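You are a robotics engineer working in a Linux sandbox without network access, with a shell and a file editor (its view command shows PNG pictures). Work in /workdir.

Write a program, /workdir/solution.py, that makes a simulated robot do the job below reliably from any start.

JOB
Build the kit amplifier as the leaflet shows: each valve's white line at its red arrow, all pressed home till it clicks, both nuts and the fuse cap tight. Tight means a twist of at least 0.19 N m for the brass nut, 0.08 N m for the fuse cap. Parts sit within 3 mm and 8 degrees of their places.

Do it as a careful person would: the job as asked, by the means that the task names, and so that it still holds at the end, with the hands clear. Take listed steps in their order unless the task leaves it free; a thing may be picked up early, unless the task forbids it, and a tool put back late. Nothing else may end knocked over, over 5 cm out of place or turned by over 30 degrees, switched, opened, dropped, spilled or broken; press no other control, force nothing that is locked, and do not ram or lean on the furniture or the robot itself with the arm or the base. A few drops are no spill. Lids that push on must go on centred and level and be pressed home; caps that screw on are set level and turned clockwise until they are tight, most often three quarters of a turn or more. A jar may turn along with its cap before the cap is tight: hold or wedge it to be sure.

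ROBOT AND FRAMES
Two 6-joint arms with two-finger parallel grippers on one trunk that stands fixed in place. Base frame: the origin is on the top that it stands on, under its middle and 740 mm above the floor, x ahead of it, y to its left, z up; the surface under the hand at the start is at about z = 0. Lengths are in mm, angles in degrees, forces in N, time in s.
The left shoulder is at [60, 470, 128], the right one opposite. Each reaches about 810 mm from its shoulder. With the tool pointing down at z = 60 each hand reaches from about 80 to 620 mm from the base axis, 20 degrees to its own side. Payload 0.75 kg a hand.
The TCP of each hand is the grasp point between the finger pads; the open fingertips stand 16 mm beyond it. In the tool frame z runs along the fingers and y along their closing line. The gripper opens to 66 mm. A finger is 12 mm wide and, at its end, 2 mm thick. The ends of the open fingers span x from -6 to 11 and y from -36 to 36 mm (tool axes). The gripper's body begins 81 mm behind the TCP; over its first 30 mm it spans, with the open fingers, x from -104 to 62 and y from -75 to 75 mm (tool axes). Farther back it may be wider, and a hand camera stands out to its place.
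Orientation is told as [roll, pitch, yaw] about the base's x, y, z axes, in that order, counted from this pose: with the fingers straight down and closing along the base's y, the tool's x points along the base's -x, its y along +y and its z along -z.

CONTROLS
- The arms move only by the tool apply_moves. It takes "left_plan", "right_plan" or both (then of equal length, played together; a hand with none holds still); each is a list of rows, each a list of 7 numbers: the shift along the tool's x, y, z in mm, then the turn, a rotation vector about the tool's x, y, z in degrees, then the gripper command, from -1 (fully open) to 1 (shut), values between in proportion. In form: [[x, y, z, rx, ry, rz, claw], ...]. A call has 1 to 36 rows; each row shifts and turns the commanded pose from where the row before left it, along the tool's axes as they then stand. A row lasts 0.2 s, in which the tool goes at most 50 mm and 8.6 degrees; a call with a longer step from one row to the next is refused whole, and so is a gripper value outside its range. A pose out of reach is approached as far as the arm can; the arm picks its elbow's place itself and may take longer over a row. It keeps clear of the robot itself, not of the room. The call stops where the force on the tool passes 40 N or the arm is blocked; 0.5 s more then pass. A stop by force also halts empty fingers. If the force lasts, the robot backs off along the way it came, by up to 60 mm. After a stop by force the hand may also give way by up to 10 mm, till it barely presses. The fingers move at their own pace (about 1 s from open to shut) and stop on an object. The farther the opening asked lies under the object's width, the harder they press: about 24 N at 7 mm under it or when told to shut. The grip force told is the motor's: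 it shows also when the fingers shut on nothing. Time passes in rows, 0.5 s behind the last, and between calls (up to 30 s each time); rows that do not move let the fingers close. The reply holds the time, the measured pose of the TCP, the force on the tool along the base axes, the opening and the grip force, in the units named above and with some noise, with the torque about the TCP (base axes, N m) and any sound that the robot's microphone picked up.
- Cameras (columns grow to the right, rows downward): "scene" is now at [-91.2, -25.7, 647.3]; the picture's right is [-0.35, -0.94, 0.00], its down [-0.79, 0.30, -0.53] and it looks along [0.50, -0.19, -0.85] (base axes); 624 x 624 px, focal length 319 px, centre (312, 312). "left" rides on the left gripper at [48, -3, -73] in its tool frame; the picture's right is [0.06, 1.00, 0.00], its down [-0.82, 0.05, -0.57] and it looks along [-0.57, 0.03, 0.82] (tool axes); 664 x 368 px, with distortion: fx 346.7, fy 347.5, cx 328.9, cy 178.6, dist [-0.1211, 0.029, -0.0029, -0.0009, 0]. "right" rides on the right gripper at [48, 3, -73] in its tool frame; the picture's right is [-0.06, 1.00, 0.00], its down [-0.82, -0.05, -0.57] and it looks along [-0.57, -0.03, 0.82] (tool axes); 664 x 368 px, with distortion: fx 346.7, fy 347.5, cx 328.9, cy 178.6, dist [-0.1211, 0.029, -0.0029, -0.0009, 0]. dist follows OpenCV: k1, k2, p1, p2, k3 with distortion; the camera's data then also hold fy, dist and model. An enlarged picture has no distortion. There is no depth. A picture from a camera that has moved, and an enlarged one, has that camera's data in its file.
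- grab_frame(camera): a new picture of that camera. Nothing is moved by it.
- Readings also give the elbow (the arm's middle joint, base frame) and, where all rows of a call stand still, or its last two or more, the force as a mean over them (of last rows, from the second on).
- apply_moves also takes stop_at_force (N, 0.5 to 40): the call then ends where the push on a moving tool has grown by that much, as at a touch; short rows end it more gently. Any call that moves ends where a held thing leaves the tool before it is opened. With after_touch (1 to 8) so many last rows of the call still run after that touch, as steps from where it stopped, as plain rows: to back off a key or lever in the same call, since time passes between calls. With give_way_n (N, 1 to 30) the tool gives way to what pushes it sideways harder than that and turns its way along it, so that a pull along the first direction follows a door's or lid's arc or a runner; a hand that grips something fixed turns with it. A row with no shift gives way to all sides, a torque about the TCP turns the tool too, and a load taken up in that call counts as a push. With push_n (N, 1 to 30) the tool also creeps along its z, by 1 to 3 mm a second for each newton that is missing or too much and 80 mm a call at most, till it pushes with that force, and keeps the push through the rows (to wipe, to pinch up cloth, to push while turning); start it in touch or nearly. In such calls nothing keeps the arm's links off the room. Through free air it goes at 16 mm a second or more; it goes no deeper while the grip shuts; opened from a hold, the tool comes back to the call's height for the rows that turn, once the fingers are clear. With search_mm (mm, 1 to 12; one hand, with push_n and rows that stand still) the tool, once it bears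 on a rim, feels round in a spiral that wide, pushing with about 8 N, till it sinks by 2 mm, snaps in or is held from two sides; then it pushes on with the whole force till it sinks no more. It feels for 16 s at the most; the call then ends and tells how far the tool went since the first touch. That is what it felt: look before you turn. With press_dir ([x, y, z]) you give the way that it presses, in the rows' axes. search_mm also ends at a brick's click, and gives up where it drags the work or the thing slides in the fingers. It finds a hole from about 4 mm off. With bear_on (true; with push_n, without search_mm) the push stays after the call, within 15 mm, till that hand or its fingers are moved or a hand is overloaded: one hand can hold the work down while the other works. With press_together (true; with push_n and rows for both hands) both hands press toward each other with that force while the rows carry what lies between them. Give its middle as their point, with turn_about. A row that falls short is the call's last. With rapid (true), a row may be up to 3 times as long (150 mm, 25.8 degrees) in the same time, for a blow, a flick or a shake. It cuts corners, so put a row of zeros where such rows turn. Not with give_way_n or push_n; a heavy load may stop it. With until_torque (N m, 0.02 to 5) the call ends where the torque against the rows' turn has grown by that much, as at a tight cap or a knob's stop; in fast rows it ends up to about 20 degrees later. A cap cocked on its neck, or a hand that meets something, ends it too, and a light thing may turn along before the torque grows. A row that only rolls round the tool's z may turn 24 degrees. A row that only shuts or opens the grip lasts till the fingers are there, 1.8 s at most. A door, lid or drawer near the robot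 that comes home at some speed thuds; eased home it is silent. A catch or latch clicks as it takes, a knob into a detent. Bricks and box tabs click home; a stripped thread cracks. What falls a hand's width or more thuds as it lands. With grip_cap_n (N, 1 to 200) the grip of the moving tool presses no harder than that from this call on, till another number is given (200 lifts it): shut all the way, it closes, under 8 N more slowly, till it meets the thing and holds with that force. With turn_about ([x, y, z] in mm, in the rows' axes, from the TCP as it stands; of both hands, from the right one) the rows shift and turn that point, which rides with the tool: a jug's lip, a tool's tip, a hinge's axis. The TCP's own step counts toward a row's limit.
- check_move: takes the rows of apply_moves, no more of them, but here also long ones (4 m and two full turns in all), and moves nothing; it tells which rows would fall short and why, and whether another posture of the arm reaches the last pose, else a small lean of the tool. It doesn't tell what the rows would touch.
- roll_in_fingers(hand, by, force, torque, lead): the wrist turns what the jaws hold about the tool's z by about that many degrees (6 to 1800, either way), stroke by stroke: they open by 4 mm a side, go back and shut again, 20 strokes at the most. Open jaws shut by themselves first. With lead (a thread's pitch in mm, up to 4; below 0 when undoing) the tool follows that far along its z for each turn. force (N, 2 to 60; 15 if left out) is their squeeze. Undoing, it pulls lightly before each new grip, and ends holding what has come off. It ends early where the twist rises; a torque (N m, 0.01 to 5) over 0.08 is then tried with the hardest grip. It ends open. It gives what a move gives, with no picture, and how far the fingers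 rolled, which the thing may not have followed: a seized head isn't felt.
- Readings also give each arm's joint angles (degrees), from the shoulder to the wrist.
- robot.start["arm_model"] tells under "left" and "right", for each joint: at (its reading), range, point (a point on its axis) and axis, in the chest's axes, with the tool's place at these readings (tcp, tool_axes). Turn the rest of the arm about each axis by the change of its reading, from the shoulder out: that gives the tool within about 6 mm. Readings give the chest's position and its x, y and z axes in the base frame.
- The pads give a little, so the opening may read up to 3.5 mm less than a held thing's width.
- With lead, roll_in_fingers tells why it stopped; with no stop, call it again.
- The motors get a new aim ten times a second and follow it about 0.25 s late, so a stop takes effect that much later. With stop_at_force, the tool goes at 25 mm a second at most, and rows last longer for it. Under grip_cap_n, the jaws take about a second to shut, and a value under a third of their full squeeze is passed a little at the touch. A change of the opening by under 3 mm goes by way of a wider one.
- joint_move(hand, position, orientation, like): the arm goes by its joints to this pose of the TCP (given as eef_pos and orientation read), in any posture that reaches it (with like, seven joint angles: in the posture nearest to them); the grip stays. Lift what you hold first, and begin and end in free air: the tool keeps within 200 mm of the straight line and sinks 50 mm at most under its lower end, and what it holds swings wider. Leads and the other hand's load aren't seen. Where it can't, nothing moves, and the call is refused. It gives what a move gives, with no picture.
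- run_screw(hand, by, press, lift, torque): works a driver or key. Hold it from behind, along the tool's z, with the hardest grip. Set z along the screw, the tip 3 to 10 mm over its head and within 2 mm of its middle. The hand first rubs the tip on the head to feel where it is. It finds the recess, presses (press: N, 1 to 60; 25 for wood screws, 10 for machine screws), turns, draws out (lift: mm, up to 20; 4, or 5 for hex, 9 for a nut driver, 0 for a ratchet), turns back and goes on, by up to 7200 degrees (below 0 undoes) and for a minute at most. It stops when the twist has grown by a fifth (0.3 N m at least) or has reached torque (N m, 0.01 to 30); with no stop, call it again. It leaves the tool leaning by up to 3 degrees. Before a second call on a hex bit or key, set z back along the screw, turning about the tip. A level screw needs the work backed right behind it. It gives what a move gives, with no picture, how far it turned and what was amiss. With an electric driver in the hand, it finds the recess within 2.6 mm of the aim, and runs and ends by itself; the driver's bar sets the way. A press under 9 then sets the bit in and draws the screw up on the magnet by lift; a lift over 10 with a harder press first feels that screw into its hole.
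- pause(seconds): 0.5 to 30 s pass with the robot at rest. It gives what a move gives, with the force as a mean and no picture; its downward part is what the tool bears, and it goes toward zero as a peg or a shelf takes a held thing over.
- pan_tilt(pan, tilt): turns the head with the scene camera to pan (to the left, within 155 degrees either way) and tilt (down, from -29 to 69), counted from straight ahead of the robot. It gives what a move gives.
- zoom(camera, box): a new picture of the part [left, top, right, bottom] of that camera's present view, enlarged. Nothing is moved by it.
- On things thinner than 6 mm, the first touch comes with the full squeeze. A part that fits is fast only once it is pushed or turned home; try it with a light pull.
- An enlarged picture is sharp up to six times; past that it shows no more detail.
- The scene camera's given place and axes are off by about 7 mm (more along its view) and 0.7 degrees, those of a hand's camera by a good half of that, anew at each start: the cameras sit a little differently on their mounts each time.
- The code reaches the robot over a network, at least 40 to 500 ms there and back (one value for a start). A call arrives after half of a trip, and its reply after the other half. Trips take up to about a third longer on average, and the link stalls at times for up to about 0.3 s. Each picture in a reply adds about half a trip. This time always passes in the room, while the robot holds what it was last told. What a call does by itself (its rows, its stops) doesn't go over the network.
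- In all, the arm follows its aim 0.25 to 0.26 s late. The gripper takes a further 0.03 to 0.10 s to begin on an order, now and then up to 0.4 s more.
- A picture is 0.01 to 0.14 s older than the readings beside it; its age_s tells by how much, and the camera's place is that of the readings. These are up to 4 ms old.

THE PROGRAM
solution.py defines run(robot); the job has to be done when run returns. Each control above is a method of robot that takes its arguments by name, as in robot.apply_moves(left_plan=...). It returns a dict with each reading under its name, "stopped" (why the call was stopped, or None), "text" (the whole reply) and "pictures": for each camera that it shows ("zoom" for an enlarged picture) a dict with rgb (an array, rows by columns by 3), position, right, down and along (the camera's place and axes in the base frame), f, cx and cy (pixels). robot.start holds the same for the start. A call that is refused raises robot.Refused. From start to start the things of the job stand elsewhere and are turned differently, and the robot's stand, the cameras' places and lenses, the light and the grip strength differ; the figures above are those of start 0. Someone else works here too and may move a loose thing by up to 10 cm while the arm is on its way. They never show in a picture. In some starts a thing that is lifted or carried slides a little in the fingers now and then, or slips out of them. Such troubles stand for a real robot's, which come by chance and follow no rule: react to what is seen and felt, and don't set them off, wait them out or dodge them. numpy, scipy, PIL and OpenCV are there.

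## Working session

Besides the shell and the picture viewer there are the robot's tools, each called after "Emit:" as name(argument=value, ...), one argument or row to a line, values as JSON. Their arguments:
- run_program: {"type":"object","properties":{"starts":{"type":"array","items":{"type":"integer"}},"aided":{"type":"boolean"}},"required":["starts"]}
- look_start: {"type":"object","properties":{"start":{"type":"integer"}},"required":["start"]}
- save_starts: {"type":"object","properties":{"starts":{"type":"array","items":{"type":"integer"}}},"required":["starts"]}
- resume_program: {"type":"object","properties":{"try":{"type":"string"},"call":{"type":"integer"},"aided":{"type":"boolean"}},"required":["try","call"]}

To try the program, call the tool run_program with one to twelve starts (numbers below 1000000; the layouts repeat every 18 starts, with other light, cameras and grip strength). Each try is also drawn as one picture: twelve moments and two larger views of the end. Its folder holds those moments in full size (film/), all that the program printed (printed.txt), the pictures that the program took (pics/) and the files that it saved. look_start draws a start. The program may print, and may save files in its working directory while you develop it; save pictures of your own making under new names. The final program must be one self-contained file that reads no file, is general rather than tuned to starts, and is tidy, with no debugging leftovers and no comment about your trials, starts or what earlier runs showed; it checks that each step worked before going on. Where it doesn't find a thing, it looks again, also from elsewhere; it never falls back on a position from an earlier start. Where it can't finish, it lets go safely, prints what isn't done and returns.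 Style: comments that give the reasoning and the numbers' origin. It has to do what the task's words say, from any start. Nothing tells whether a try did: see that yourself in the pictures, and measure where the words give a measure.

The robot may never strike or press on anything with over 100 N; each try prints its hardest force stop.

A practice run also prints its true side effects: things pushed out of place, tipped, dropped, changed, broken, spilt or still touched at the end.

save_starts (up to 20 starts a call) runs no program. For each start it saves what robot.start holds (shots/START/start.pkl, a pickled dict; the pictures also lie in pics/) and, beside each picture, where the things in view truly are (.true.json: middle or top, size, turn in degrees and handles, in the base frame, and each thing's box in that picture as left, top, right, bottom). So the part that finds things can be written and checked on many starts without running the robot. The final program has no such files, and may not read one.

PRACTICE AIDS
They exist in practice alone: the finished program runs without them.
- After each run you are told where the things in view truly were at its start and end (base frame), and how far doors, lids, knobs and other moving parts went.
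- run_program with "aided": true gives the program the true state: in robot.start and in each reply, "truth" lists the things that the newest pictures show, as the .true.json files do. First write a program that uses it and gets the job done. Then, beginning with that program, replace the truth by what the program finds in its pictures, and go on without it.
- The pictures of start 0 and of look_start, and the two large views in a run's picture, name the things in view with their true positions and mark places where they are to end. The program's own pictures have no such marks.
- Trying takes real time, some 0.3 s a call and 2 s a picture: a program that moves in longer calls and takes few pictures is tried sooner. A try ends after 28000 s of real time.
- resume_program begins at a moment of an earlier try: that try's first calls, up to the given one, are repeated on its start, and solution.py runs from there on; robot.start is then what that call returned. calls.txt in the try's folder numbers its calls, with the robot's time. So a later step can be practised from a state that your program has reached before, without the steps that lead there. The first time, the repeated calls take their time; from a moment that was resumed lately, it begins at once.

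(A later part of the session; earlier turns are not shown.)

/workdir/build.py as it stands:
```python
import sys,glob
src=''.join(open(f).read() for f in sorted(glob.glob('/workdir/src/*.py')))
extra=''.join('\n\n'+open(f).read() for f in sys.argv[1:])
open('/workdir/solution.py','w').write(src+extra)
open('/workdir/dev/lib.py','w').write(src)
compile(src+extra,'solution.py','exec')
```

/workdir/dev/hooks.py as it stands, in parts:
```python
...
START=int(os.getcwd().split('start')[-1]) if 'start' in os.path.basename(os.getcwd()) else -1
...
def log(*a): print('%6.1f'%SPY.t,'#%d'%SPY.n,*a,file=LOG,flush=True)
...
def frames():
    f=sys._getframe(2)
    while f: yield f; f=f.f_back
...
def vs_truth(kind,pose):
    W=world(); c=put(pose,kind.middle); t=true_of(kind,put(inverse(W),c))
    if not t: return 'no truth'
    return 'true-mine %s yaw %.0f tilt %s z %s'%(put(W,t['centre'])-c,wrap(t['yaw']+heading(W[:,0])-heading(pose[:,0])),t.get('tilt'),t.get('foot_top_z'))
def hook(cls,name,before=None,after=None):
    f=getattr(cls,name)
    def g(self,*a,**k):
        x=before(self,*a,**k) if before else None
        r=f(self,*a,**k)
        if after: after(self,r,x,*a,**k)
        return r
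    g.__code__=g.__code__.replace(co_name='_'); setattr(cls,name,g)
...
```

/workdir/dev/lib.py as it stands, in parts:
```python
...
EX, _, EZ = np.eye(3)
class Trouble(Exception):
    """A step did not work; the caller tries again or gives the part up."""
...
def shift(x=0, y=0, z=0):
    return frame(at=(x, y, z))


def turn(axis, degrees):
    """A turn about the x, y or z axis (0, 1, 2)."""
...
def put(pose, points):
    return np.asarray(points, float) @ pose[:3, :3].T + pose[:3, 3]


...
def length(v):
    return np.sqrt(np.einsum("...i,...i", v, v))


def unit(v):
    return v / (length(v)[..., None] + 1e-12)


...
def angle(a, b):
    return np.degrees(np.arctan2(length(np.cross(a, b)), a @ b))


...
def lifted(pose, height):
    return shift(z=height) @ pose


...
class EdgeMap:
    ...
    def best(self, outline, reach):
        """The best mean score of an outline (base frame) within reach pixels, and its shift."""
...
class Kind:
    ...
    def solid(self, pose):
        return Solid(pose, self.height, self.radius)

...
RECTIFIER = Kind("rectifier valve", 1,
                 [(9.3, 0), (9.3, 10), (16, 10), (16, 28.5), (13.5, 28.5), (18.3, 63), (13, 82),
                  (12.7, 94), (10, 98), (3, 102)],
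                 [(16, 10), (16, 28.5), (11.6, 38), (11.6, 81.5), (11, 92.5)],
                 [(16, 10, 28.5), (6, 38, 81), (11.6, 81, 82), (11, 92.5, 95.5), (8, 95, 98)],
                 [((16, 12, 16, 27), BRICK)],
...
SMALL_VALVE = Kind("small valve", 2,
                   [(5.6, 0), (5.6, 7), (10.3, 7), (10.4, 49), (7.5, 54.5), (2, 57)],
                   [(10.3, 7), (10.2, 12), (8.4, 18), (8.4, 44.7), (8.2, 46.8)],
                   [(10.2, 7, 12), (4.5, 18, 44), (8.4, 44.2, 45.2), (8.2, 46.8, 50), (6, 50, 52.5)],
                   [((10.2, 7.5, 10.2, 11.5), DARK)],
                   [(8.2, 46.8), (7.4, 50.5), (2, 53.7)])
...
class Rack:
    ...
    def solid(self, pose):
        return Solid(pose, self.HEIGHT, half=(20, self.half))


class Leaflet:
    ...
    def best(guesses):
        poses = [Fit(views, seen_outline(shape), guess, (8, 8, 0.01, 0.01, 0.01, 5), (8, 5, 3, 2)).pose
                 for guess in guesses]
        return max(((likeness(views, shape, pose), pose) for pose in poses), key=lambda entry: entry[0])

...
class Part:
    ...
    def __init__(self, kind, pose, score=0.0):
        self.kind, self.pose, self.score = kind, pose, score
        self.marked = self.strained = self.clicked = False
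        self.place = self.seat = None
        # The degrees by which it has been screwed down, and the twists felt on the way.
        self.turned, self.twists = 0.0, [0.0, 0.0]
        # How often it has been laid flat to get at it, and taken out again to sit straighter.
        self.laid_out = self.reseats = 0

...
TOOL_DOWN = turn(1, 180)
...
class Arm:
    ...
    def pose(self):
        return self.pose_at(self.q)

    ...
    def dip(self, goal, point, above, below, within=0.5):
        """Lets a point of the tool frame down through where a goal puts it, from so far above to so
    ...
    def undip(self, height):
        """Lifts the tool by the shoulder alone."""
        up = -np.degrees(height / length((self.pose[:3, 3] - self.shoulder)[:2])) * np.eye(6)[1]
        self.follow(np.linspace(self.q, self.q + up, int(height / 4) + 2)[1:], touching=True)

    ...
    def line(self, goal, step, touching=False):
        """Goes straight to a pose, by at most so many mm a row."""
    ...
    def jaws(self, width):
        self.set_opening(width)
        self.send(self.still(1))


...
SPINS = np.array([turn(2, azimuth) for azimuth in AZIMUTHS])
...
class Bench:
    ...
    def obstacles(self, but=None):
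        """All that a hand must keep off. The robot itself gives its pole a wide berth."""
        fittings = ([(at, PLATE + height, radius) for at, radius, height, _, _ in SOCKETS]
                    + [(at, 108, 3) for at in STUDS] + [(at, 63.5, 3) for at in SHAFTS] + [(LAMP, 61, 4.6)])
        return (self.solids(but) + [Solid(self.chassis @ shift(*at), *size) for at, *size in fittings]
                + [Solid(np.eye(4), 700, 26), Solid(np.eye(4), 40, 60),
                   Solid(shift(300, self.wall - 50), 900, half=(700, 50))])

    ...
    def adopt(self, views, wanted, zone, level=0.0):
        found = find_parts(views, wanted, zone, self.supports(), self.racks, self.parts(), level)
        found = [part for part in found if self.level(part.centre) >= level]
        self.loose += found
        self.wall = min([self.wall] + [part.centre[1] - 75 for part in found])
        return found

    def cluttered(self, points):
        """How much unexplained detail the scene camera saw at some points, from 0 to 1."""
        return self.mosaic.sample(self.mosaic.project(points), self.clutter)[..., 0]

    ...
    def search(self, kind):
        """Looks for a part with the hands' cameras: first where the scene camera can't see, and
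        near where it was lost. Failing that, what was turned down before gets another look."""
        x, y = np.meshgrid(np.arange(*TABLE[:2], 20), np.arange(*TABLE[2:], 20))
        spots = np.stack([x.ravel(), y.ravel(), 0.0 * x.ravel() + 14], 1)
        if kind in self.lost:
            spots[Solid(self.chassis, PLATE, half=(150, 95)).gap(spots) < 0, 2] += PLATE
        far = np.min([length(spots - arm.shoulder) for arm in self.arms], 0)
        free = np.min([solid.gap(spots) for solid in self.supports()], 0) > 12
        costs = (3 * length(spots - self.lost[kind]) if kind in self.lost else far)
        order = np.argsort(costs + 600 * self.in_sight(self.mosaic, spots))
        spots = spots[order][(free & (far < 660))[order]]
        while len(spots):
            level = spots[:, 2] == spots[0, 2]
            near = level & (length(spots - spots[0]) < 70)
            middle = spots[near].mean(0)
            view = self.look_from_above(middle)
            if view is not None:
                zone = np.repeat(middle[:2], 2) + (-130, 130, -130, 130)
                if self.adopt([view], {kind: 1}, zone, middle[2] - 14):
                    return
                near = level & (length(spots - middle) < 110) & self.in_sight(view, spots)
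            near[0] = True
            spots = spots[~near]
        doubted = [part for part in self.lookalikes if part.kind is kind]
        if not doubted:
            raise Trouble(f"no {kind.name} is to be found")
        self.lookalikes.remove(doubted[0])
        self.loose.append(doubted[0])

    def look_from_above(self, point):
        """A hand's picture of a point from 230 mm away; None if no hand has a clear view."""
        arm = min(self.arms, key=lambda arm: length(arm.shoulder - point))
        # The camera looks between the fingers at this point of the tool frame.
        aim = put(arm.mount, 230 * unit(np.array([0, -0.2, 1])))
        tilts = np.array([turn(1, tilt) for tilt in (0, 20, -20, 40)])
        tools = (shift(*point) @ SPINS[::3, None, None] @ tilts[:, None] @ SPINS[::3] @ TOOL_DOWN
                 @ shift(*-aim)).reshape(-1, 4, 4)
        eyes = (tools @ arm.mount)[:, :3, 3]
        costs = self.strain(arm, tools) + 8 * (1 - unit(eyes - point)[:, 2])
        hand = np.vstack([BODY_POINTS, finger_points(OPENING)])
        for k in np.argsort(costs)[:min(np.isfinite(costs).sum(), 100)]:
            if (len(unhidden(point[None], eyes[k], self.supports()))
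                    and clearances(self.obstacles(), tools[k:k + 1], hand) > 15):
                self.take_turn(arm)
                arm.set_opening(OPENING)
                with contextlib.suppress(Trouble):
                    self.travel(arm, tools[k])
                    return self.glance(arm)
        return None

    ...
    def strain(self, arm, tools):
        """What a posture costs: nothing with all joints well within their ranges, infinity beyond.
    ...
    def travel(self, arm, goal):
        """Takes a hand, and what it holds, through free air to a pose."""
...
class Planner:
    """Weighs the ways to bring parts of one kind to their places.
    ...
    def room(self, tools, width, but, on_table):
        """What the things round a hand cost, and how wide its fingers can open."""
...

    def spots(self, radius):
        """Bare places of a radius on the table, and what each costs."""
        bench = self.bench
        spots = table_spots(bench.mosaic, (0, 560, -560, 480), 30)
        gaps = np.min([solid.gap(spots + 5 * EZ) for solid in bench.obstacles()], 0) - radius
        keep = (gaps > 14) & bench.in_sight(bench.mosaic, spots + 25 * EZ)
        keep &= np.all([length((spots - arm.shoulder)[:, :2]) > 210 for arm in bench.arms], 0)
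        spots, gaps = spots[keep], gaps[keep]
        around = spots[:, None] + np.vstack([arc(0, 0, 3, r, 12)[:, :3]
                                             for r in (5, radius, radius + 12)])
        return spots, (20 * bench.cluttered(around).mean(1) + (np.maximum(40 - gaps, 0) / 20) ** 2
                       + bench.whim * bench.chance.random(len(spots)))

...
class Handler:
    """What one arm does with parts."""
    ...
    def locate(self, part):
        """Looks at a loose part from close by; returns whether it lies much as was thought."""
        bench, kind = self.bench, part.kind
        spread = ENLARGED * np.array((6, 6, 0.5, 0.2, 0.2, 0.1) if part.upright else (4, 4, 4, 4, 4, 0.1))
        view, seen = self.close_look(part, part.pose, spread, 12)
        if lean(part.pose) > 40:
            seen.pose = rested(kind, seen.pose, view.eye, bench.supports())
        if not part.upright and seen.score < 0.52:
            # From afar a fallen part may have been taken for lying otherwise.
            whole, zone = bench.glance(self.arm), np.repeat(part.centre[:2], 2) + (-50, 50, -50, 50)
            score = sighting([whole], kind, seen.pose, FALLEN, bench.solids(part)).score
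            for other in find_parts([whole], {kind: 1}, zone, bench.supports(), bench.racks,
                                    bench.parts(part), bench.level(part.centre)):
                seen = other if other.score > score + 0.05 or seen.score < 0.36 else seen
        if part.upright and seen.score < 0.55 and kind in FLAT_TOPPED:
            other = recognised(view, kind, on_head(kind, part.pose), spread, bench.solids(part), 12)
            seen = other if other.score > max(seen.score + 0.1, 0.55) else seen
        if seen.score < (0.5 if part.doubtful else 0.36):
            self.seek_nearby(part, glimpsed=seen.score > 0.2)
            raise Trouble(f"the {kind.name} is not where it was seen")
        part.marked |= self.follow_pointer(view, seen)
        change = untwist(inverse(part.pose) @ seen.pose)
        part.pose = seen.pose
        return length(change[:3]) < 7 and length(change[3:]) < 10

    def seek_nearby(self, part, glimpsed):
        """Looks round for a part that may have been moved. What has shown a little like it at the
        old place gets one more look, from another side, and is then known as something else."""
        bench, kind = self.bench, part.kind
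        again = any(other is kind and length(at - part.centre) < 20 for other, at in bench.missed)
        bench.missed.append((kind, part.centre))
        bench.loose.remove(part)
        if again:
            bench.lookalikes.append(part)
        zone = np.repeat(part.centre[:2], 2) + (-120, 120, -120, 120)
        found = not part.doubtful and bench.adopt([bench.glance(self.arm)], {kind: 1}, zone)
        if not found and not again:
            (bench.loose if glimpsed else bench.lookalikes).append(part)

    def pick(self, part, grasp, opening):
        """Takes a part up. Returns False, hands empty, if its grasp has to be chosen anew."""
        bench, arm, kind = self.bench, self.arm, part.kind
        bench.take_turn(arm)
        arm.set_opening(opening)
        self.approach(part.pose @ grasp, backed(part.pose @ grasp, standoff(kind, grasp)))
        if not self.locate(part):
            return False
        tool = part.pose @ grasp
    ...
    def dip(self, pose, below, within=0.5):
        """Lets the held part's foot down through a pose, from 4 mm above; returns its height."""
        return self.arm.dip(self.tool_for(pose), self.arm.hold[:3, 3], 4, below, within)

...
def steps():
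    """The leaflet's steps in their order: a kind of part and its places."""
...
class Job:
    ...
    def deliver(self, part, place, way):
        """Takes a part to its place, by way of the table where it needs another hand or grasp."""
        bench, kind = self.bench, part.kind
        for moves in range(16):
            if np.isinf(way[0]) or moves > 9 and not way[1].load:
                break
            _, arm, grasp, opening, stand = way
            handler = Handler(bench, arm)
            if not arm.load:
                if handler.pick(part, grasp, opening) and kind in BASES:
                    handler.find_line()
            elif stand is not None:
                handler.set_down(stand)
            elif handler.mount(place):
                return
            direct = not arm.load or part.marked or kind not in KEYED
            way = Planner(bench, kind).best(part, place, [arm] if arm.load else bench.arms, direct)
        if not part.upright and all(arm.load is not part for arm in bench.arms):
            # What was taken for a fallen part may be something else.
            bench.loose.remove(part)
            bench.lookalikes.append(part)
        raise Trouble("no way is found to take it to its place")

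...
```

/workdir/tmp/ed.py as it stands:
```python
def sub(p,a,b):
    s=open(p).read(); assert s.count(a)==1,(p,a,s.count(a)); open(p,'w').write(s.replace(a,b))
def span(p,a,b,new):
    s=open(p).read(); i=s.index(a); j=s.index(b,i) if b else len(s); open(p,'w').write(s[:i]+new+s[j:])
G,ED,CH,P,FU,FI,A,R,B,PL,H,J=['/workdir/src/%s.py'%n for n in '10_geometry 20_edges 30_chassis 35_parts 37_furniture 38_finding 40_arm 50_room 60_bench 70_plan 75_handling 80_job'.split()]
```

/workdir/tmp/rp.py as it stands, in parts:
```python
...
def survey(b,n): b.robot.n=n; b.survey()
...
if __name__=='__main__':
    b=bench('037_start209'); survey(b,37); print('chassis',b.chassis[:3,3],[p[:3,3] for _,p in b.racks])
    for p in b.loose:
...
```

View /workdir/tmp/v.png

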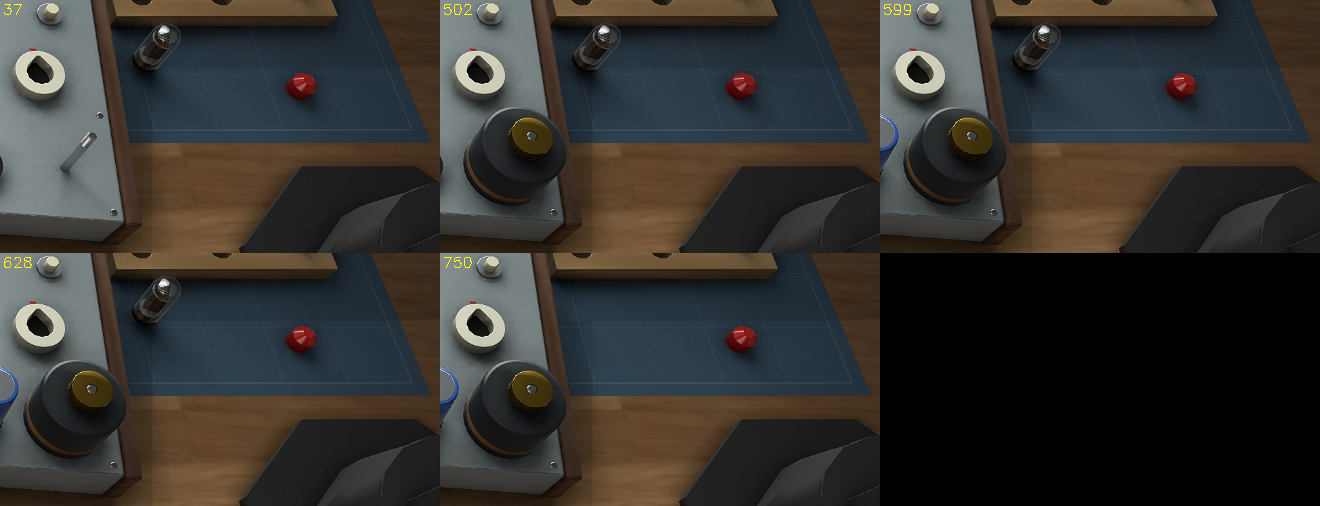

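```bash
cd /workdir && cp -r src tmp/src_c17b && cd tmp && cat > e173.py <<'EOF'
from ed import *
sub(FI,'''        self.kind, self.pose, self.score = kind, pose, score
''','''        self.kind, self.pose, self.score = kind, pose, score
        self.first_seen = self.centre
''')
sub(H,'''        again = any(other is kind and length(at - part.centre) < 20 for other, at in bench.missed)
        bench.missed.append((kind, part.centre))
''','''        again = bench.was_missed(part)
        bench.missed += [(kind, part.centre), (kind, part.first_seen)]
''')
sub(B,'''    def cluttered(self, points):''','''    def was_missed(self, part):
        return any(kind is part.kind and length(at - part.centre) < 20 for kind, at in self.missed)

    def cluttered(self, points):''')
sub(B,'''                if self.adopt([view], {kind: 1}, zone, middle[2] - 14):
                    return
''','''                while self.adopt([view], {kind: 1}, zone, middle[2] - 14):
                    if not self.was_missed(self.loose[-1]):
                        return
                    self.lookalikes.append(self.loose.pop())
''')
sub(B,'''        arm = min(self.arms, key=lambda arm: length(arm.shoulder - point))
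        # The camera looks''','''        arm = self.nearer_arm(point)
        # The camera looks''')
sub(B,'''    def look_from_above(self, point):''','''    def nearer_arm(self, point):
        return min(self.arms, key=lambda arm: length(arm.shoulder - point))

    def look_from_above(self, point):''')
sub(PL,'''    def spots(self, radius):''','''    def roll(self, arm, part):
        """For rolling a lying part toward its freer side: (cost, tool pose with the shut fingertips
        30 degrees behind its crest, their stroke)."""
        def gap(way):
            return min(solid.gap(put(part.pose, self.kind.points) + way).min() for solid in solids)

        solids, radius = self.bench.obstacles(part), np.interp(self.kind.height / 2, *self.kind.profile.T[::-1])
        across = radius / 2 * unit(np.cross(part.pose[:3, 2], EZ))
        across = max((across, -across), key=gap)
        tilts = np.array([turn(1, tilt) for tilt in (0, 15, 30)])
        tools = (shift(*part.centre - across + 0.87 * radius * EZ) @ SPINS[::3, None, None] @ tilts[:, None]
                 @ SPINS[::3] @ TOOL_DOWN @ shift(z=-16)).reshape(-1, 4, 4)
        # With their width along the part, the fingertips keep it straight.
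        costs = (self.bench.strain(arm, tools) + self.room(tools, 0, part, False)[0]
                 + 10 * (1 + tools[:, 2, 2]) + 3 * abs(tools[:, :3, 0] @ unit(across)))
        # A part rolls half as far as its crest is drawn: this ends with the fingertips just past that.
        return costs.min(), tools[costs.argmin()], 2.6 * across

    def spots(self, radius):''')
sub(H,'''    def pick(self, part, grasp, opening):''','''    def roll_clear(self, part):
        """Rolls a lying part away from what leaves no room for a finger beside it."""
        bench, arm = self.bench, self.arm
        if bench.look_from_above(part.centre) is None or not self.locate(part):
            return
        cost, tool, way = Planner(bench, part.kind).roll(arm, part)
        if cost < 100:
            arm.jaws(0)
            bench.travel(arm, lifted(tool, 20))
            arm.dip(tool, 16 * EZ, 8, 2.5)
            arm.line(shift(*way) @ lifted(tool, -2.5), 2, touching=True)
            arm.undip(25)
            part.pose = shift(*way / 2) @ part.pose

    def pick(self, part, grasp, opening):''')
sub(J,'''        for moves in range(16):
            if np.isinf(way[0]) or moves > 9 and not way[1].load:
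''','''        for moves in range(16):
            if np.isinf(way[0]) and lying() and moves < 4:
                Handler(bench, bench.nearer_arm(part.centre)).roll_clear(part)
                way = Planner(bench, kind).best(part, place, bench.arms)
                continue
            if np.isinf(way[0]) or moves > 9 and not way[1].load:
''')
sub(J,'''        bench, kind = self.bench, part.kind
        for moves''','''        def lying():
            return not part.upright and all(arm.load is not part for arm in bench.arms)

        bench, kind = self.bench, part.kind
        for moves''')
sub(J,'''        if not part.upright and all(arm.load is not part for arm in bench.arms):
''','''        if lying():
''')
EOF
python3 e173.py && cd .. && python3 build.py && cat > tmp/rp2.py <<'EOF'
import sys; sys.path[:0]=['/workdir/tmp']
from rp import *
b=bench('037_start209'); survey(b,37)
b.loose=[p for p in b.loose if p.kind is not RECTIFIER]
v=[p for p in b.loose if p.kind is SMALL_VALVE and not p.upright][0]
pl=steps()[4].places[0]
for x in (346,344,343,342,340.5,364.5):
  for az in (-85,-90):
    v.pose=shift(x,-446,10.4)@turn(2,az)@turn(1,90)@shift(z=-28.5)
    t=time.time(); P=Planner(b,SMALL_VALVE); c,T,w=P.roll(b.arms[1],v)
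    print(x,az,'%.1f'%P.best(v,pl,b.arms)[0],'roll %.1f'%c,put(T,16*EZ),T[:3,2],T[:3,0],w,'%.1fs'%(time.time()-t))
EOF
python3 tmp/rp2.py
```

```text
346 -85 17.8 roll 0.3 [ 340.8 -446.5   19.4] [-0.  0. -1.] [ 0. -1. -0.] [13.4  1.2 -0. ] 0.6s
346 -90 17.8 roll 0.0 [ 340.8 -446.    19.4] [-0. -0. -1.] [ 0.  1. -0.] [13.5  0.  -0. ] 0.5s
344 -85 19.5 roll 0.3 [ 338.8 -446.5   19.4] [-0.  0. -1.] [ 0. -1. -0.] [13.4  1.2 -0. ] 0.4s
344 -90 27.3 roll 0.0 [ 338.8 -446.    19.4] [-0. -0. -1.] [ 0.  1. -0.] [13.5  0.  -0. ] 0.4s
343 -85 27.1 roll 0.3 [ 337.8 -446.5   19.4] [-0.  0. -1.] [ 0. -1. -0.] [13.4  1.2 -0. ] 0.4s
343 -90 inf roll 0.0 [ 337.8 -446.    19.4] [-0. -0. -1.] [ 0.  1. -0.] [13.5  0.  -0. ] 0.1s
342 -85 inf roll 0.3 [ 336.8 -446.5   19.4] [-0.  0. -1.] [ 0. -1. -0.] [13.4  1.2 -0. ] 0.1s
342 -90 inf roll 0.0 [ 336.8 -446.    19.4] [-0. -0. -1.] [ 0.  1. -0.] [13.5  0.  -0. ] 0.1s
340.5 -85 inf roll 0.3 [ 335.3 -446.5   19.4] [-0.  0. -1.] [ 0. -1. -0.] [13.4  1.2 -0. ] 0.1s
340.5 -90 inf roll 0.0 [ 335.3 -446.    19.4] [-0. -0. -1.] [ 0.  1. -0.] [13.5  0.  -0. ] 0.1s
364.5 -85 inf roll 0.3 [ 369.7 -445.5   19.4] [-0.  0. -1.] [ 0. -1. -0.] [-13.4  -1.2   0. ] 0.1s
364.5 -90 inf roll 0.0 [ 369.7 -446.    19.4] [-0. -0. -1.] [ 0.  1. -0.] [-13.5  -0.    0. ] 0.1s
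```

```bash
cd /workdir && cat > dev/only.py <<'EOF'
ONLY={1037:[4],1055:[4],1073:[4],1047:[4],1048:[3],1049:[4],1052:[2],1059:[4]}
FLIP=[False]; DONE=[]
_roll=Planner.roll
def roll(pl,arm,part):
    c,T,w=_roll(pl,arm,part)
    if FLIP[0] and w[0]*FLIP[0]<0: T,w=shift(*w/1.3)@T,-w
    log('   ROLL cost %.1f'%c,put(T,16*EZ),'lean %.0f'%angle(T[:3,2],-EZ),w,vs_truth(part.kind,part.pose)); return c,T,w
Planner.roll=roll
hook(Arm,'line',after=lambda a,r,x,*p,**k:log('     tip',put(a.pose,16*EZ),a.reply[a.name+'_wrist_force']) if 'roll_clear' in [f.f_code.co_name for f in frames()][:4] else None)
hook(Handler,'roll_clear',after=lambda h,r,x,p:log('   rolled to',p.centre))
_deliver=Job.deliver
def deliver(job,part,place,way):
    b=job.bench
    if not part.upright and not DONE:
        DONE.append(1)
        if START%18==11:
            FLIP[0]=1 if START==1073 else -1
            for _ in range(3 if START==1073 else 2): Handler(b,b.nearer_arm(part.centre)).roll_clear(part)
            FLIP[0]=False; b.loose.remove(part); raise Trouble('SET UP')
        way=(np.inf,)
    return _deliver(job,part,place,way)
Job.deliver=deliver
EOF
python3 build.py dev/hooks.py dev/only.py
```

```text
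(no output)
```

Emit:
run_program(
  starts=[1037,1055,1073,1047,1048,1049,1052],
  aided=true,
)

```text
start 1037: the program ran to its end; ended at 275 s after 155 calls; force stops 0; side effects: none; picture: runs/038_start1037/film.png
truly, at the start (base frame, mm): amplifier chassis middle [211.0, -126.0, 54.0], turned 86.0 degrees; output transformer middle [409.0, 33.0, 22.0], turned -64.0 degrees; output transformer middle [393.0, 125.0, 22.0], turned -128.0 degrees; fuse middle [310.0, -471.0, 20.0], turned -90.0 degrees; brass nut middle [70.0, 78.0, 7.0], turned 91.0 degrees; brass nut middle [118.0, 84.0, 7.0], turned 149.0 degrees; plug-in capacitor middle [113.0, 230.0, 29.0], turned 74.0 degrees; plug-in capacitor middle [334.0, 303.0, 29.0], turned 43.0 degrees; rectifier valve middle [395.0, -405.0, 57.0], turned -75.0 degrees; small valve middle [253.0, -333.0, 29.0], turned 68.0 degrees; small valve middle [349.0, -447.0, 10.0], turned -161.0 degrees; valve shield middle [366.0, -200.0, 24.0], turned -133.0 degrees; valve shield middle [433.0, -238.0, 24.0], turned -70.0 degrees; power valve middle [395.0, -339.0, 53.0], turned -65.0 degrees; power valve middle [565.0, -407.0, 48.0], turned -93.0 degrees; fuse cap middle [135.0, -575.0, 15.0], turned 28.0 degrees
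truly, at the end (base frame, mm): amplifier chassis middle [211.0, -126.0, 54.0], turned 86.0 degrees; output transformer middle [409.0, 33.0, 22.0], turned -64.0 degrees; output transformer middle [393.0, 125.0, 22.0], turned -128.0 degrees; fuse middle [310.0, -471.0, 20.0], turned -90.0 degrees; brass nut middle [70.0, 78.0, 7.0], turned 91.0 degrees; brass nut middle [118.0, 84.0, 7.0], turned 149.0 degrees; plug-in capacitor middle [113.0, 230.0, 29.0], turned 74.0 degrees; plug-in capacitor middle [334.0, 303.0, 29.0], turned 43.0 degrees; rectifier valve middle [395.0, -405.0, 57.0], turned -75.0 degrees; small valve middle [222.0, -92.0, 80.0], turned 87.0 degrees; small valve middle [216.0, -161.0, 80.0], turned 87.0 degrees; valve shield middle [366.0, -200.0, 24.0], turned -133.0 degrees; valve shield middle [433.0, -238.0, 24.0], turned -70.0 degrees; power valve middle [395.0, -339.0, 53.0], turned -65.0 degrees; power valve middle [565.0, -407.0, 48.0], turned -93.0 degrees; fuse cap middle [135.0, -575.0, 15.0], turned 28.0 degrees
small valve: SET UP
real 362 cpu 30 sim 274 calls 155 began 17:56 rss 418

start 1055: the program ran to its end; ended at 291 s after 182 calls; force stops 0; side effects: none; picture: runs/038_start1055/film.png
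truly, at the start (base frame, mm): amplifier chassis middle [211.0, -126.0, 54.0], turned 86.0 degrees; output transformer middle [409.0, 33.0, 22.0], turned -64.0 degrees; output transformer middle [393.0, 125.0, 22.0], turned -128.0 degrees; fuse middle [310.0, -471.0, 20.0], turned -90.0 degrees; brass nut middle [70.0, 78.0, 7.0], turned 91.0 degrees; brass nut middle [118.0, 84.0, 7.0], turned 149.0 degrees; plug-in capacitor middle [113.0, 230.0, 29.0], turned 74.0 degrees; plug-in capacitor middle [334.0, 303.0, 29.0], turned 43.0 degrees; rectifier valve middle [395.0, -405.0, 57.0], turned -75.0 degrees; small valve middle [253.0, -333.0, 29.0], turned 68.0 degrees; small valve middle [349.0, -447.0, 10.0], turned -161.0 degrees; valve shield middle [366.0, -200.0, 24.0], turned -133.0 degrees; valve shield middle [433.0, -238.0, 24.0], turned -70.0 degrees; power valve middle [395.0, -339.0, 53.0], turned -65.0 degrees; power valve middle [565.0, -407.0, 48.0], turned -93.0 degrees; fuse cap middle [135.0, -575.0, 15.0], turned 28.0 degrees
truly, at the end (base frame, mm): amplifier chassis middle [211.0, -126.0, 54.0], turned 86.0 degrees; output transformer middle [409.0, 33.0, 22.0], turned -64.0 degrees; output transformer middle [393.0, 125.0, 22.0], turned -128.0 degrees; fuse middle [310.0, -471.0, 20.0], turned -90.0 degrees; brass nut middle [70.0, 78.0, 7.0], turned 91.0 degrees; brass nut middle [118.0, 84.0, 7.0], turned 149.0 degrees; plug-in capacitor middle [113.0, 230.0, 29.0], turned 74.0 degrees; plug-in capacitor middle [334.0, 303.0, 29.0], turned 43.0 degrees; rectifier valve middle [395.0, -405.0, 57.0], turned -75.0 degrees; small valve middle [222.0, -92.0, 80.0], turned 87.0 degrees; small valve middle [216.0, -161.0, 80.0], turned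 85.0 degrees; valve shield middle [366.0, -200.0, 24.0], turned -133.0 degrees; valve shield middle [433.0, -238.0, 24.0], turned -70.0 degrees; power valve middle [395.0, -339.0, 53.0], turned -65.0 degrees; power valve middle [565.0, -407.0, 48.0], turned -93.0 degrees; fuse cap middle [135.0, -575.0, 15.0], turned 28.0 degrees
small valve: SET UP
real 432 cpu 31 sim 290 calls 182 began 17:56 rss 415

start 1073: the program ran to its end; ended at 284 s after 168 calls; force stops 0; side effects: none; picture: runs/038_start1073/film.png
truly, at the start (base frame, mm): amplifier chassis middle [211.0, -126.0, 54.0], turned 86.0 degrees; output transformer middle [409.0, 32.0, 22.0], turned -64.0 degrees; output transformer middle [393.0, 124.0, 22.0], turned -128.0 degrees; fuse middle [310.0, -471.0, 20.0], turned -90.0 degrees; brass nut middle [70.0, 78.0, 7.0], turned 91.0 degrees; brass nut middle [118.0, 84.0, 7.0], turned 149.0 degrees; plug-in capacitor middle [113.0, 230.0, 29.0], turned 74.0 degrees; plug-in capacitor middle [334.0, 303.0, 29.0], turned 43.0 degrees; rectifier valve middle [395.0, -405.0, 57.0], turned -75.0 degrees; small valve middle [253.0, -333.0, 29.0], turned 67.0 degrees; small valve middle [349.0, -447.0, 10.0], turned -161.0 degrees; valve shield middle [366.0, -200.0, 24.0], turned -133.0 degrees; valve shield middle [432.0, -238.0, 24.0], turned -70.0 degrees; power valve middle [395.0, -339.0, 53.0], turned -65.0 degrees; power valve middle [565.0, -407.0, 48.0], turned -93.0 degrees; fuse cap middle [135.0, -575.0, 15.0], turned 28.0 degrees
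truly, at the end (base frame, mm): amplifier chassis middle [211.0, -126.0, 54.0], turned 86.0 degrees; output transformer middle [409.0, 32.0, 22.0], turned -64.0 degrees; output transformer middle [393.0, 124.0, 22.0], turned -128.0 degrees; fuse middle [310.0, -471.0, 20.0], turned -90.0 degrees; brass nut middle [70.0, 78.0, 7.0], turned 91.0 degrees; brass nut middle [118.0, 84.0, 7.0], turned 149.0 degrees; plug-in capacitor middle [113.0, 230.0, 29.0], turned 74.0 degrees; plug-in capacitor middle [334.0, 303.0, 29.0], turned 43.0 degrees; rectifier valve middle [395.0, -405.0, 57.0], turned -75.0 degrees; small valve middle [222.0, -92.0, 80.0], turned 86.0 degrees; small valve middle [216.0, -161.0, 80.0], turned 86.0 degrees; valve shield middle [366.0, -200.0, 24.0], turned -133.0 degrees; valve shield middle [432.0, -238.0, 24.0], turned -70.0 degrees; power valve middle [395.0, -339.0, 53.0], turned -65.0 degrees; power valve middle [565.0, -407.0, 48.0], turned -93.0 degrees; fuse cap middle [135.0, -575.0, 15.0], turned 28.0 degrees
small valve: SET UP
real 399 cpu 31 sim 284 calls 168 began 17:56 rss 414

start 1047: the program ran to its end; ended at 297 s after 174 calls; force stops 0; side effects: none; picture: runs/038_start1047/film.png
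truly, at the start (base frame, mm): amplifier chassis middle [310.0, -20.0, 54.0], turned -90.0 degrees; output transformer middle [63.0, 165.0, 22.0], turned -34.0 degrees; fuse middle [310.0, -371.0, 20.0], turned -90.0 degrees; brass nut middle [113.0, 34.0, 7.0], turned -71.0 degrees; brass nut middle [173.0, 163.0, 7.0], turned -39.0 degrees; plug-in capacitor middle [159.0, 212.0, 29.0], turned 13.0 degrees; plug-in capacitor middle [102.0, 255.0, 29.0], turned 73.0 degrees; rectifier valve middle [447.0, -355.0, 51.0], turned 40.0 degrees; small valve middle [356.0, -199.0, 10.0], turned 78.0 degrees; small valve middle [310.0, -305.0, 37.0], turned -60.0 degrees; valve shield middle [237.0, -240.0, 24.0], turned -137.0 degrees; valve shield middle [395.0, -465.0, 24.0], turned -176.0 degrees; power valve middle [560.0, -259.0, 48.0], turned -20.0 degrees; power valve middle [475.0, -469.0, 48.0], turned 108.0 degrees; fuse cap middle [151.0, -246.0, 15.0], turned -22.0 degrees; pointer knob middle [385.0, 196.0, 10.0], turned -158.0 degrees
truly, at the end (base frame, mm): amplifier chassis middle [310.0, -20.0, 54.0], turned -90.0 degrees; output transformer middle [509.0, 338.0, 22.0], turned -163.0 degrees; output transformer middle [63.0, 165.0, 22.0], turned -34.0 degrees; fuse middle [310.0, -371.0, 20.0], turned -90.0 degrees; brass nut middle [113.0, 34.0, 7.0], turned -71.0 degrees; brass nut middle [173.0, 163.0, 7.0], turned -39.0 degrees; plug-in capacitor middle [159.0, 212.0, 29.0], turned 13.0 degrees; plug-in capacitor middle [102.0, 255.0, 29.0], turned 73.0 degrees; rectifier valve middle [447.0, -355.0, 51.0], turned 40.0 degrees; small valve middle [302.0, 15.0, 80.0], turned -89.0 degrees; small valve middle [302.0, -55.0, 80.0], turned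 -89.0 degrees; valve shield middle [237.0, -240.0, 24.0], turned -137.0 degrees; valve shield middle [395.0, -465.0, 24.0], turned -176.0 degrees; power valve middle [560.0, -259.0, 48.0], turned -20.0 degrees; power valve middle [475.0, -469.0, 48.0], turned 108.0 degrees; fuse cap middle [151.0, -246.0, 15.0], turned -22.0 degrees
real 419 cpu 27 sim 297 calls 174 began 17:56 rss 304

start 1048: the program ran to its end; ended at 212 s after 102 calls; force stops 0; side effects: none; picture: runs/038_start1048/film.png
truly, at the start (base frame, mm): amplifier chassis middle [267.0, -21.0, 54.0], turned -87.0 degrees; output transformer middle [150.0, 235.0, 22.0], turned 34.0 degrees; output transformer middle [273.0, 344.0, 22.0], turned -172.0 degrees; fuse middle [260.0, -371.0, 20.0], turned -90.0 degrees; brass nut middle [119.0, 55.0, 7.0], turned 57.0 degrees; brass nut middle [182.0, 322.0, 7.0], turned 150.0 degrees; plug-in capacitor middle [93.0, -93.0, 29.0], turned -128.0 degrees; plug-in capacitor middle [321.0, 193.0, 29.0], turned -64.0 degrees; rectifier valve middle [440.0, -292.0, 18.0], turned 92.0 degrees; small valve middle [260.0, -239.0, 37.0], turned -110.0 degrees; small valve middle [260.0, -305.0, 37.0], turned -60.0 degrees; valve shield middle [408.0, 9.0, 24.0], turned 56.0 degrees; valve shield middle [228.0, -447.0, 24.0], turned -38.0 degrees; power valve middle [345.0, -239.0, 53.0], turned -65.0 degrees; power valve middle [185.0, -347.0, 48.0], turned 69.0 degrees; fuse cap middle [-9.0, -243.0, 15.0], turned -33.0 degrees
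truly, at the end (base frame, mm): amplifier chassis middle [267.0, -21.0, 54.0], turned -87.0 degrees; output transformer middle [150.0, 235.0, 22.0], turned 34.0 degrees; output transformer middle [273.0, 344.0, 22.0], turned -172.0 degrees; brass nut middle [119.0, 55.0, 7.0], turned 57.0 degrees; brass nut middle [182.0, 322.0, 7.0], turned 150.0 degrees; plug-in capacitor middle [93.0, -93.0, 29.0], turned -128.0 degrees; plug-in capacitor middle [321.0, 193.0, 29.0], turned -64.0 degrees; rectifier valve middle [323.0, -18.0, 102.0], turned -87.0 degrees; small valve middle [260.0, -239.0, 37.0], turned -110.0 degrees; small valve middle [260.0, -305.0, 37.0], turned -60.0 degrees; valve shield middle [408.0, 9.0, 24.0], turned 56.0 degrees; valve shield middle [228.0, -447.0, 24.0], turned -38.0 degrees; power valve middle [345.0, -239.0, 53.0], turned -65.0 degrees; power valve middle [185.0, -347.0, 48.0], turned 69.0 degrees; fuse cap middle [-9.0, -243.0, 15.0], turned -33.0 degrees; pointer knob middle [335.0, 277.0, 10.0], turned 149.0 degrees
real 261 cpu 19 sim 212 calls 102 began 17:56 rss 305

start 1049: the program ran to its end; ended at 2116 s after 1267 calls; force stops 0; side effects: none; picture: runs/038_start1049/film.png
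truly, at the start (base frame, mm): amplifier chassis middle [267.0, -23.0, 54.0], turned -16.0 degrees; output transformer middle [376.0, 413.0, 22.0], turned 87.0 degrees; output transformer middle [498.0, 314.0, 22.0], turned -55.0 degrees; fuse middle [310.0, -371.0, 20.0], turned -90.0 degrees; brass nut middle [105.0, 147.0, 7.0], turned 110.0 degrees; brass nut middle [24.0, 256.0, 7.0], turned -72.0 degrees; plug-in capacitor middle [370.0, 202.0, 29.0], turned 106.0 degrees; plug-in capacitor middle [504.0, 180.0, 29.0], turned 114.0 degrees; rectifier valve middle [434.0, -320.0, 51.0], turned -172.0 degrees; small valve middle [283.0, -183.0, 10.0], turned 99.0 degrees; small valve middle [358.0, -329.0, 19.0], turned 50.0 degrees; valve shield middle [208.0, -496.0, 24.0], turned -101.0 degrees; valve shield middle [48.0, -275.0, 24.0], turned -87.0 degrees; power valve middle [344.0, -177.0, 15.0], turned -121.0 degrees; power valve middle [490.0, -450.0, 48.0], turned -53.0 degrees; fuse cap middle [194.0, -290.0, 15.0], turned -13.0 degrees
truly, at the end (base frame, mm): amplifier chassis middle [267.0, -23.0, 54.0], turned -16.0 degrees; output transformer middle [376.0, 413.0, 22.0], turned 87.0 degrees; output transformer middle [498.0, 314.0, 22.0], turned -55.0 degrees; fuse middle [310.0, -371.0, 20.0], turned -90.0 degrees; brass nut middle [105.0, 147.0, 7.0], turned 110.0 degrees; brass nut middle [24.0, 256.0, 7.0], turned -72.0 degrees; plug-in capacitor middle [370.0, 202.0, 29.0], turned 106.0 degrees; plug-in capacitor middle [504.0, 180.0, 29.0], turned 114.0 degrees; rectifier valve middle [434.0, -320.0, 51.0], turned -172.0 degrees; small valve middle [298.0, -40.0, 80.0], turned -16.0 degrees; small valve middle [231.0, -21.0, 80.0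], turned -15.0 degrees; valve shield middle [208.0, -496.0, 24.0], turned -101.0 degrees; valve shield middle [48.0, -275.0, 24.0], turned -87.0 degrees; power valve middle [344.0, -177.0, 15.0], turned -122.0 degrees; power valve middle [490.0, -450.0, 48.0], turned -53.0 degrees; fuse cap middle [194.0, -290.0, 15.0], turned -13.0 degrees
small valve: no way is found to take it to its place
small valve: no way is found to take it to its place
small valve: no way is found to take it to its place
small valve: no way is found to take it to its place
real 3367 cpu 114 sim 2116 calls 1267 began 17:56 rss 498

start 1052: the program ran to its end; ended at 238 s after 142 calls; force stops 0; side effects: none; picture: runs/038_start1052/film.png
truly, at the start (base frame, mm): amplifier chassis middle [333.0, -22.0, 54.0], turned -92.0 degrees; output transformer middle [103.0, 87.0, 22.0], turned 35.0 degrees; output transformer middle [387.0, 202.0, 22.0], turned 96.0 degrees; brass nut middle [181.0, 75.0, 7.0], turned 20.0 degrees; brass nut middle [68.0, 212.0, 7.0], turned 92.0 degrees; plug-in capacitor middle [408.0, 330.0, 29.0], turned -147.0 degrees; plug-in capacitor middle [162.0, 338.0, 14.0], turned -155.0 degrees; rectifier valve middle [497.0, -326.0, 51.0], turned 0.0 degrees; small valve middle [310.0, -239.0, 37.0], turned -110.0 degrees; small valve middle [364.0, -314.0, 29.0], turned -146.0 degrees; valve shield middle [139.0, -28.0, 24.0], turned 173.0 degrees; valve shield middle [266.0, -435.0, 24.0], turned -157.0 degrees; power valve middle [395.0, -239.0, 53.0], turned -65.0 degrees; power valve middle [432.0, -408.0, 48.0], turned 96.0 degrees; fuse cap middle [156.0, -364.0, 15.0], turned -104.0 degrees; pointer knob middle [551.0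, 224.0, 10.0], turned -18.0 degrees
truly, at the end (base frame, mm): amplifier chassis middle [333.0, -22.0, 54.0], turned -92.0 degrees; output transformer middle [103.0, 87.0, 22.0], turned 35.0 degrees; output transformer middle [387.0, 202.0, 22.0], turned 96.0 degrees; fuse middle [310.0, -371.0, 20.0], turned -90.0 degrees; brass nut middle [181.0, 75.0, 7.0], turned 20.0 degrees; brass nut middle [68.0, 212.0, 7.0], turned 92.0 degrees; plug-in capacitor middle [397.0, 28.0, 80.0], turned 157.0 degrees; plug-in capacitor middle [394.0, -77.0, 80.0], turned -12.0 degrees; rectifier valve middle [497.0, -326.0, 51.0], turned 0.0 degrees; small valve middle [310.0, -239.0, 37.0], turned -110.0 degrees; small valve middle [364.0, -314.0, 29.0], turned -146.0 degrees; valve shield middle [139.0, -28.0, 24.0], turned 173.0 degrees; valve shield middle [266.0, -435.0, 24.0], turned -157.0 degrees; power valve middle [395.0, -239.0, 53.0], turned -65.0 degrees; power valve middle [432.0, -408.0, 48.0], turned 96.0 degrees; fuse cap middle [156.0, -364.0, 15.0], turned -104.0 degrees
capacitor: the capacitor stands askew
real 307 cpu 24 sim 238 calls 142 began 17:56 rss 403
```

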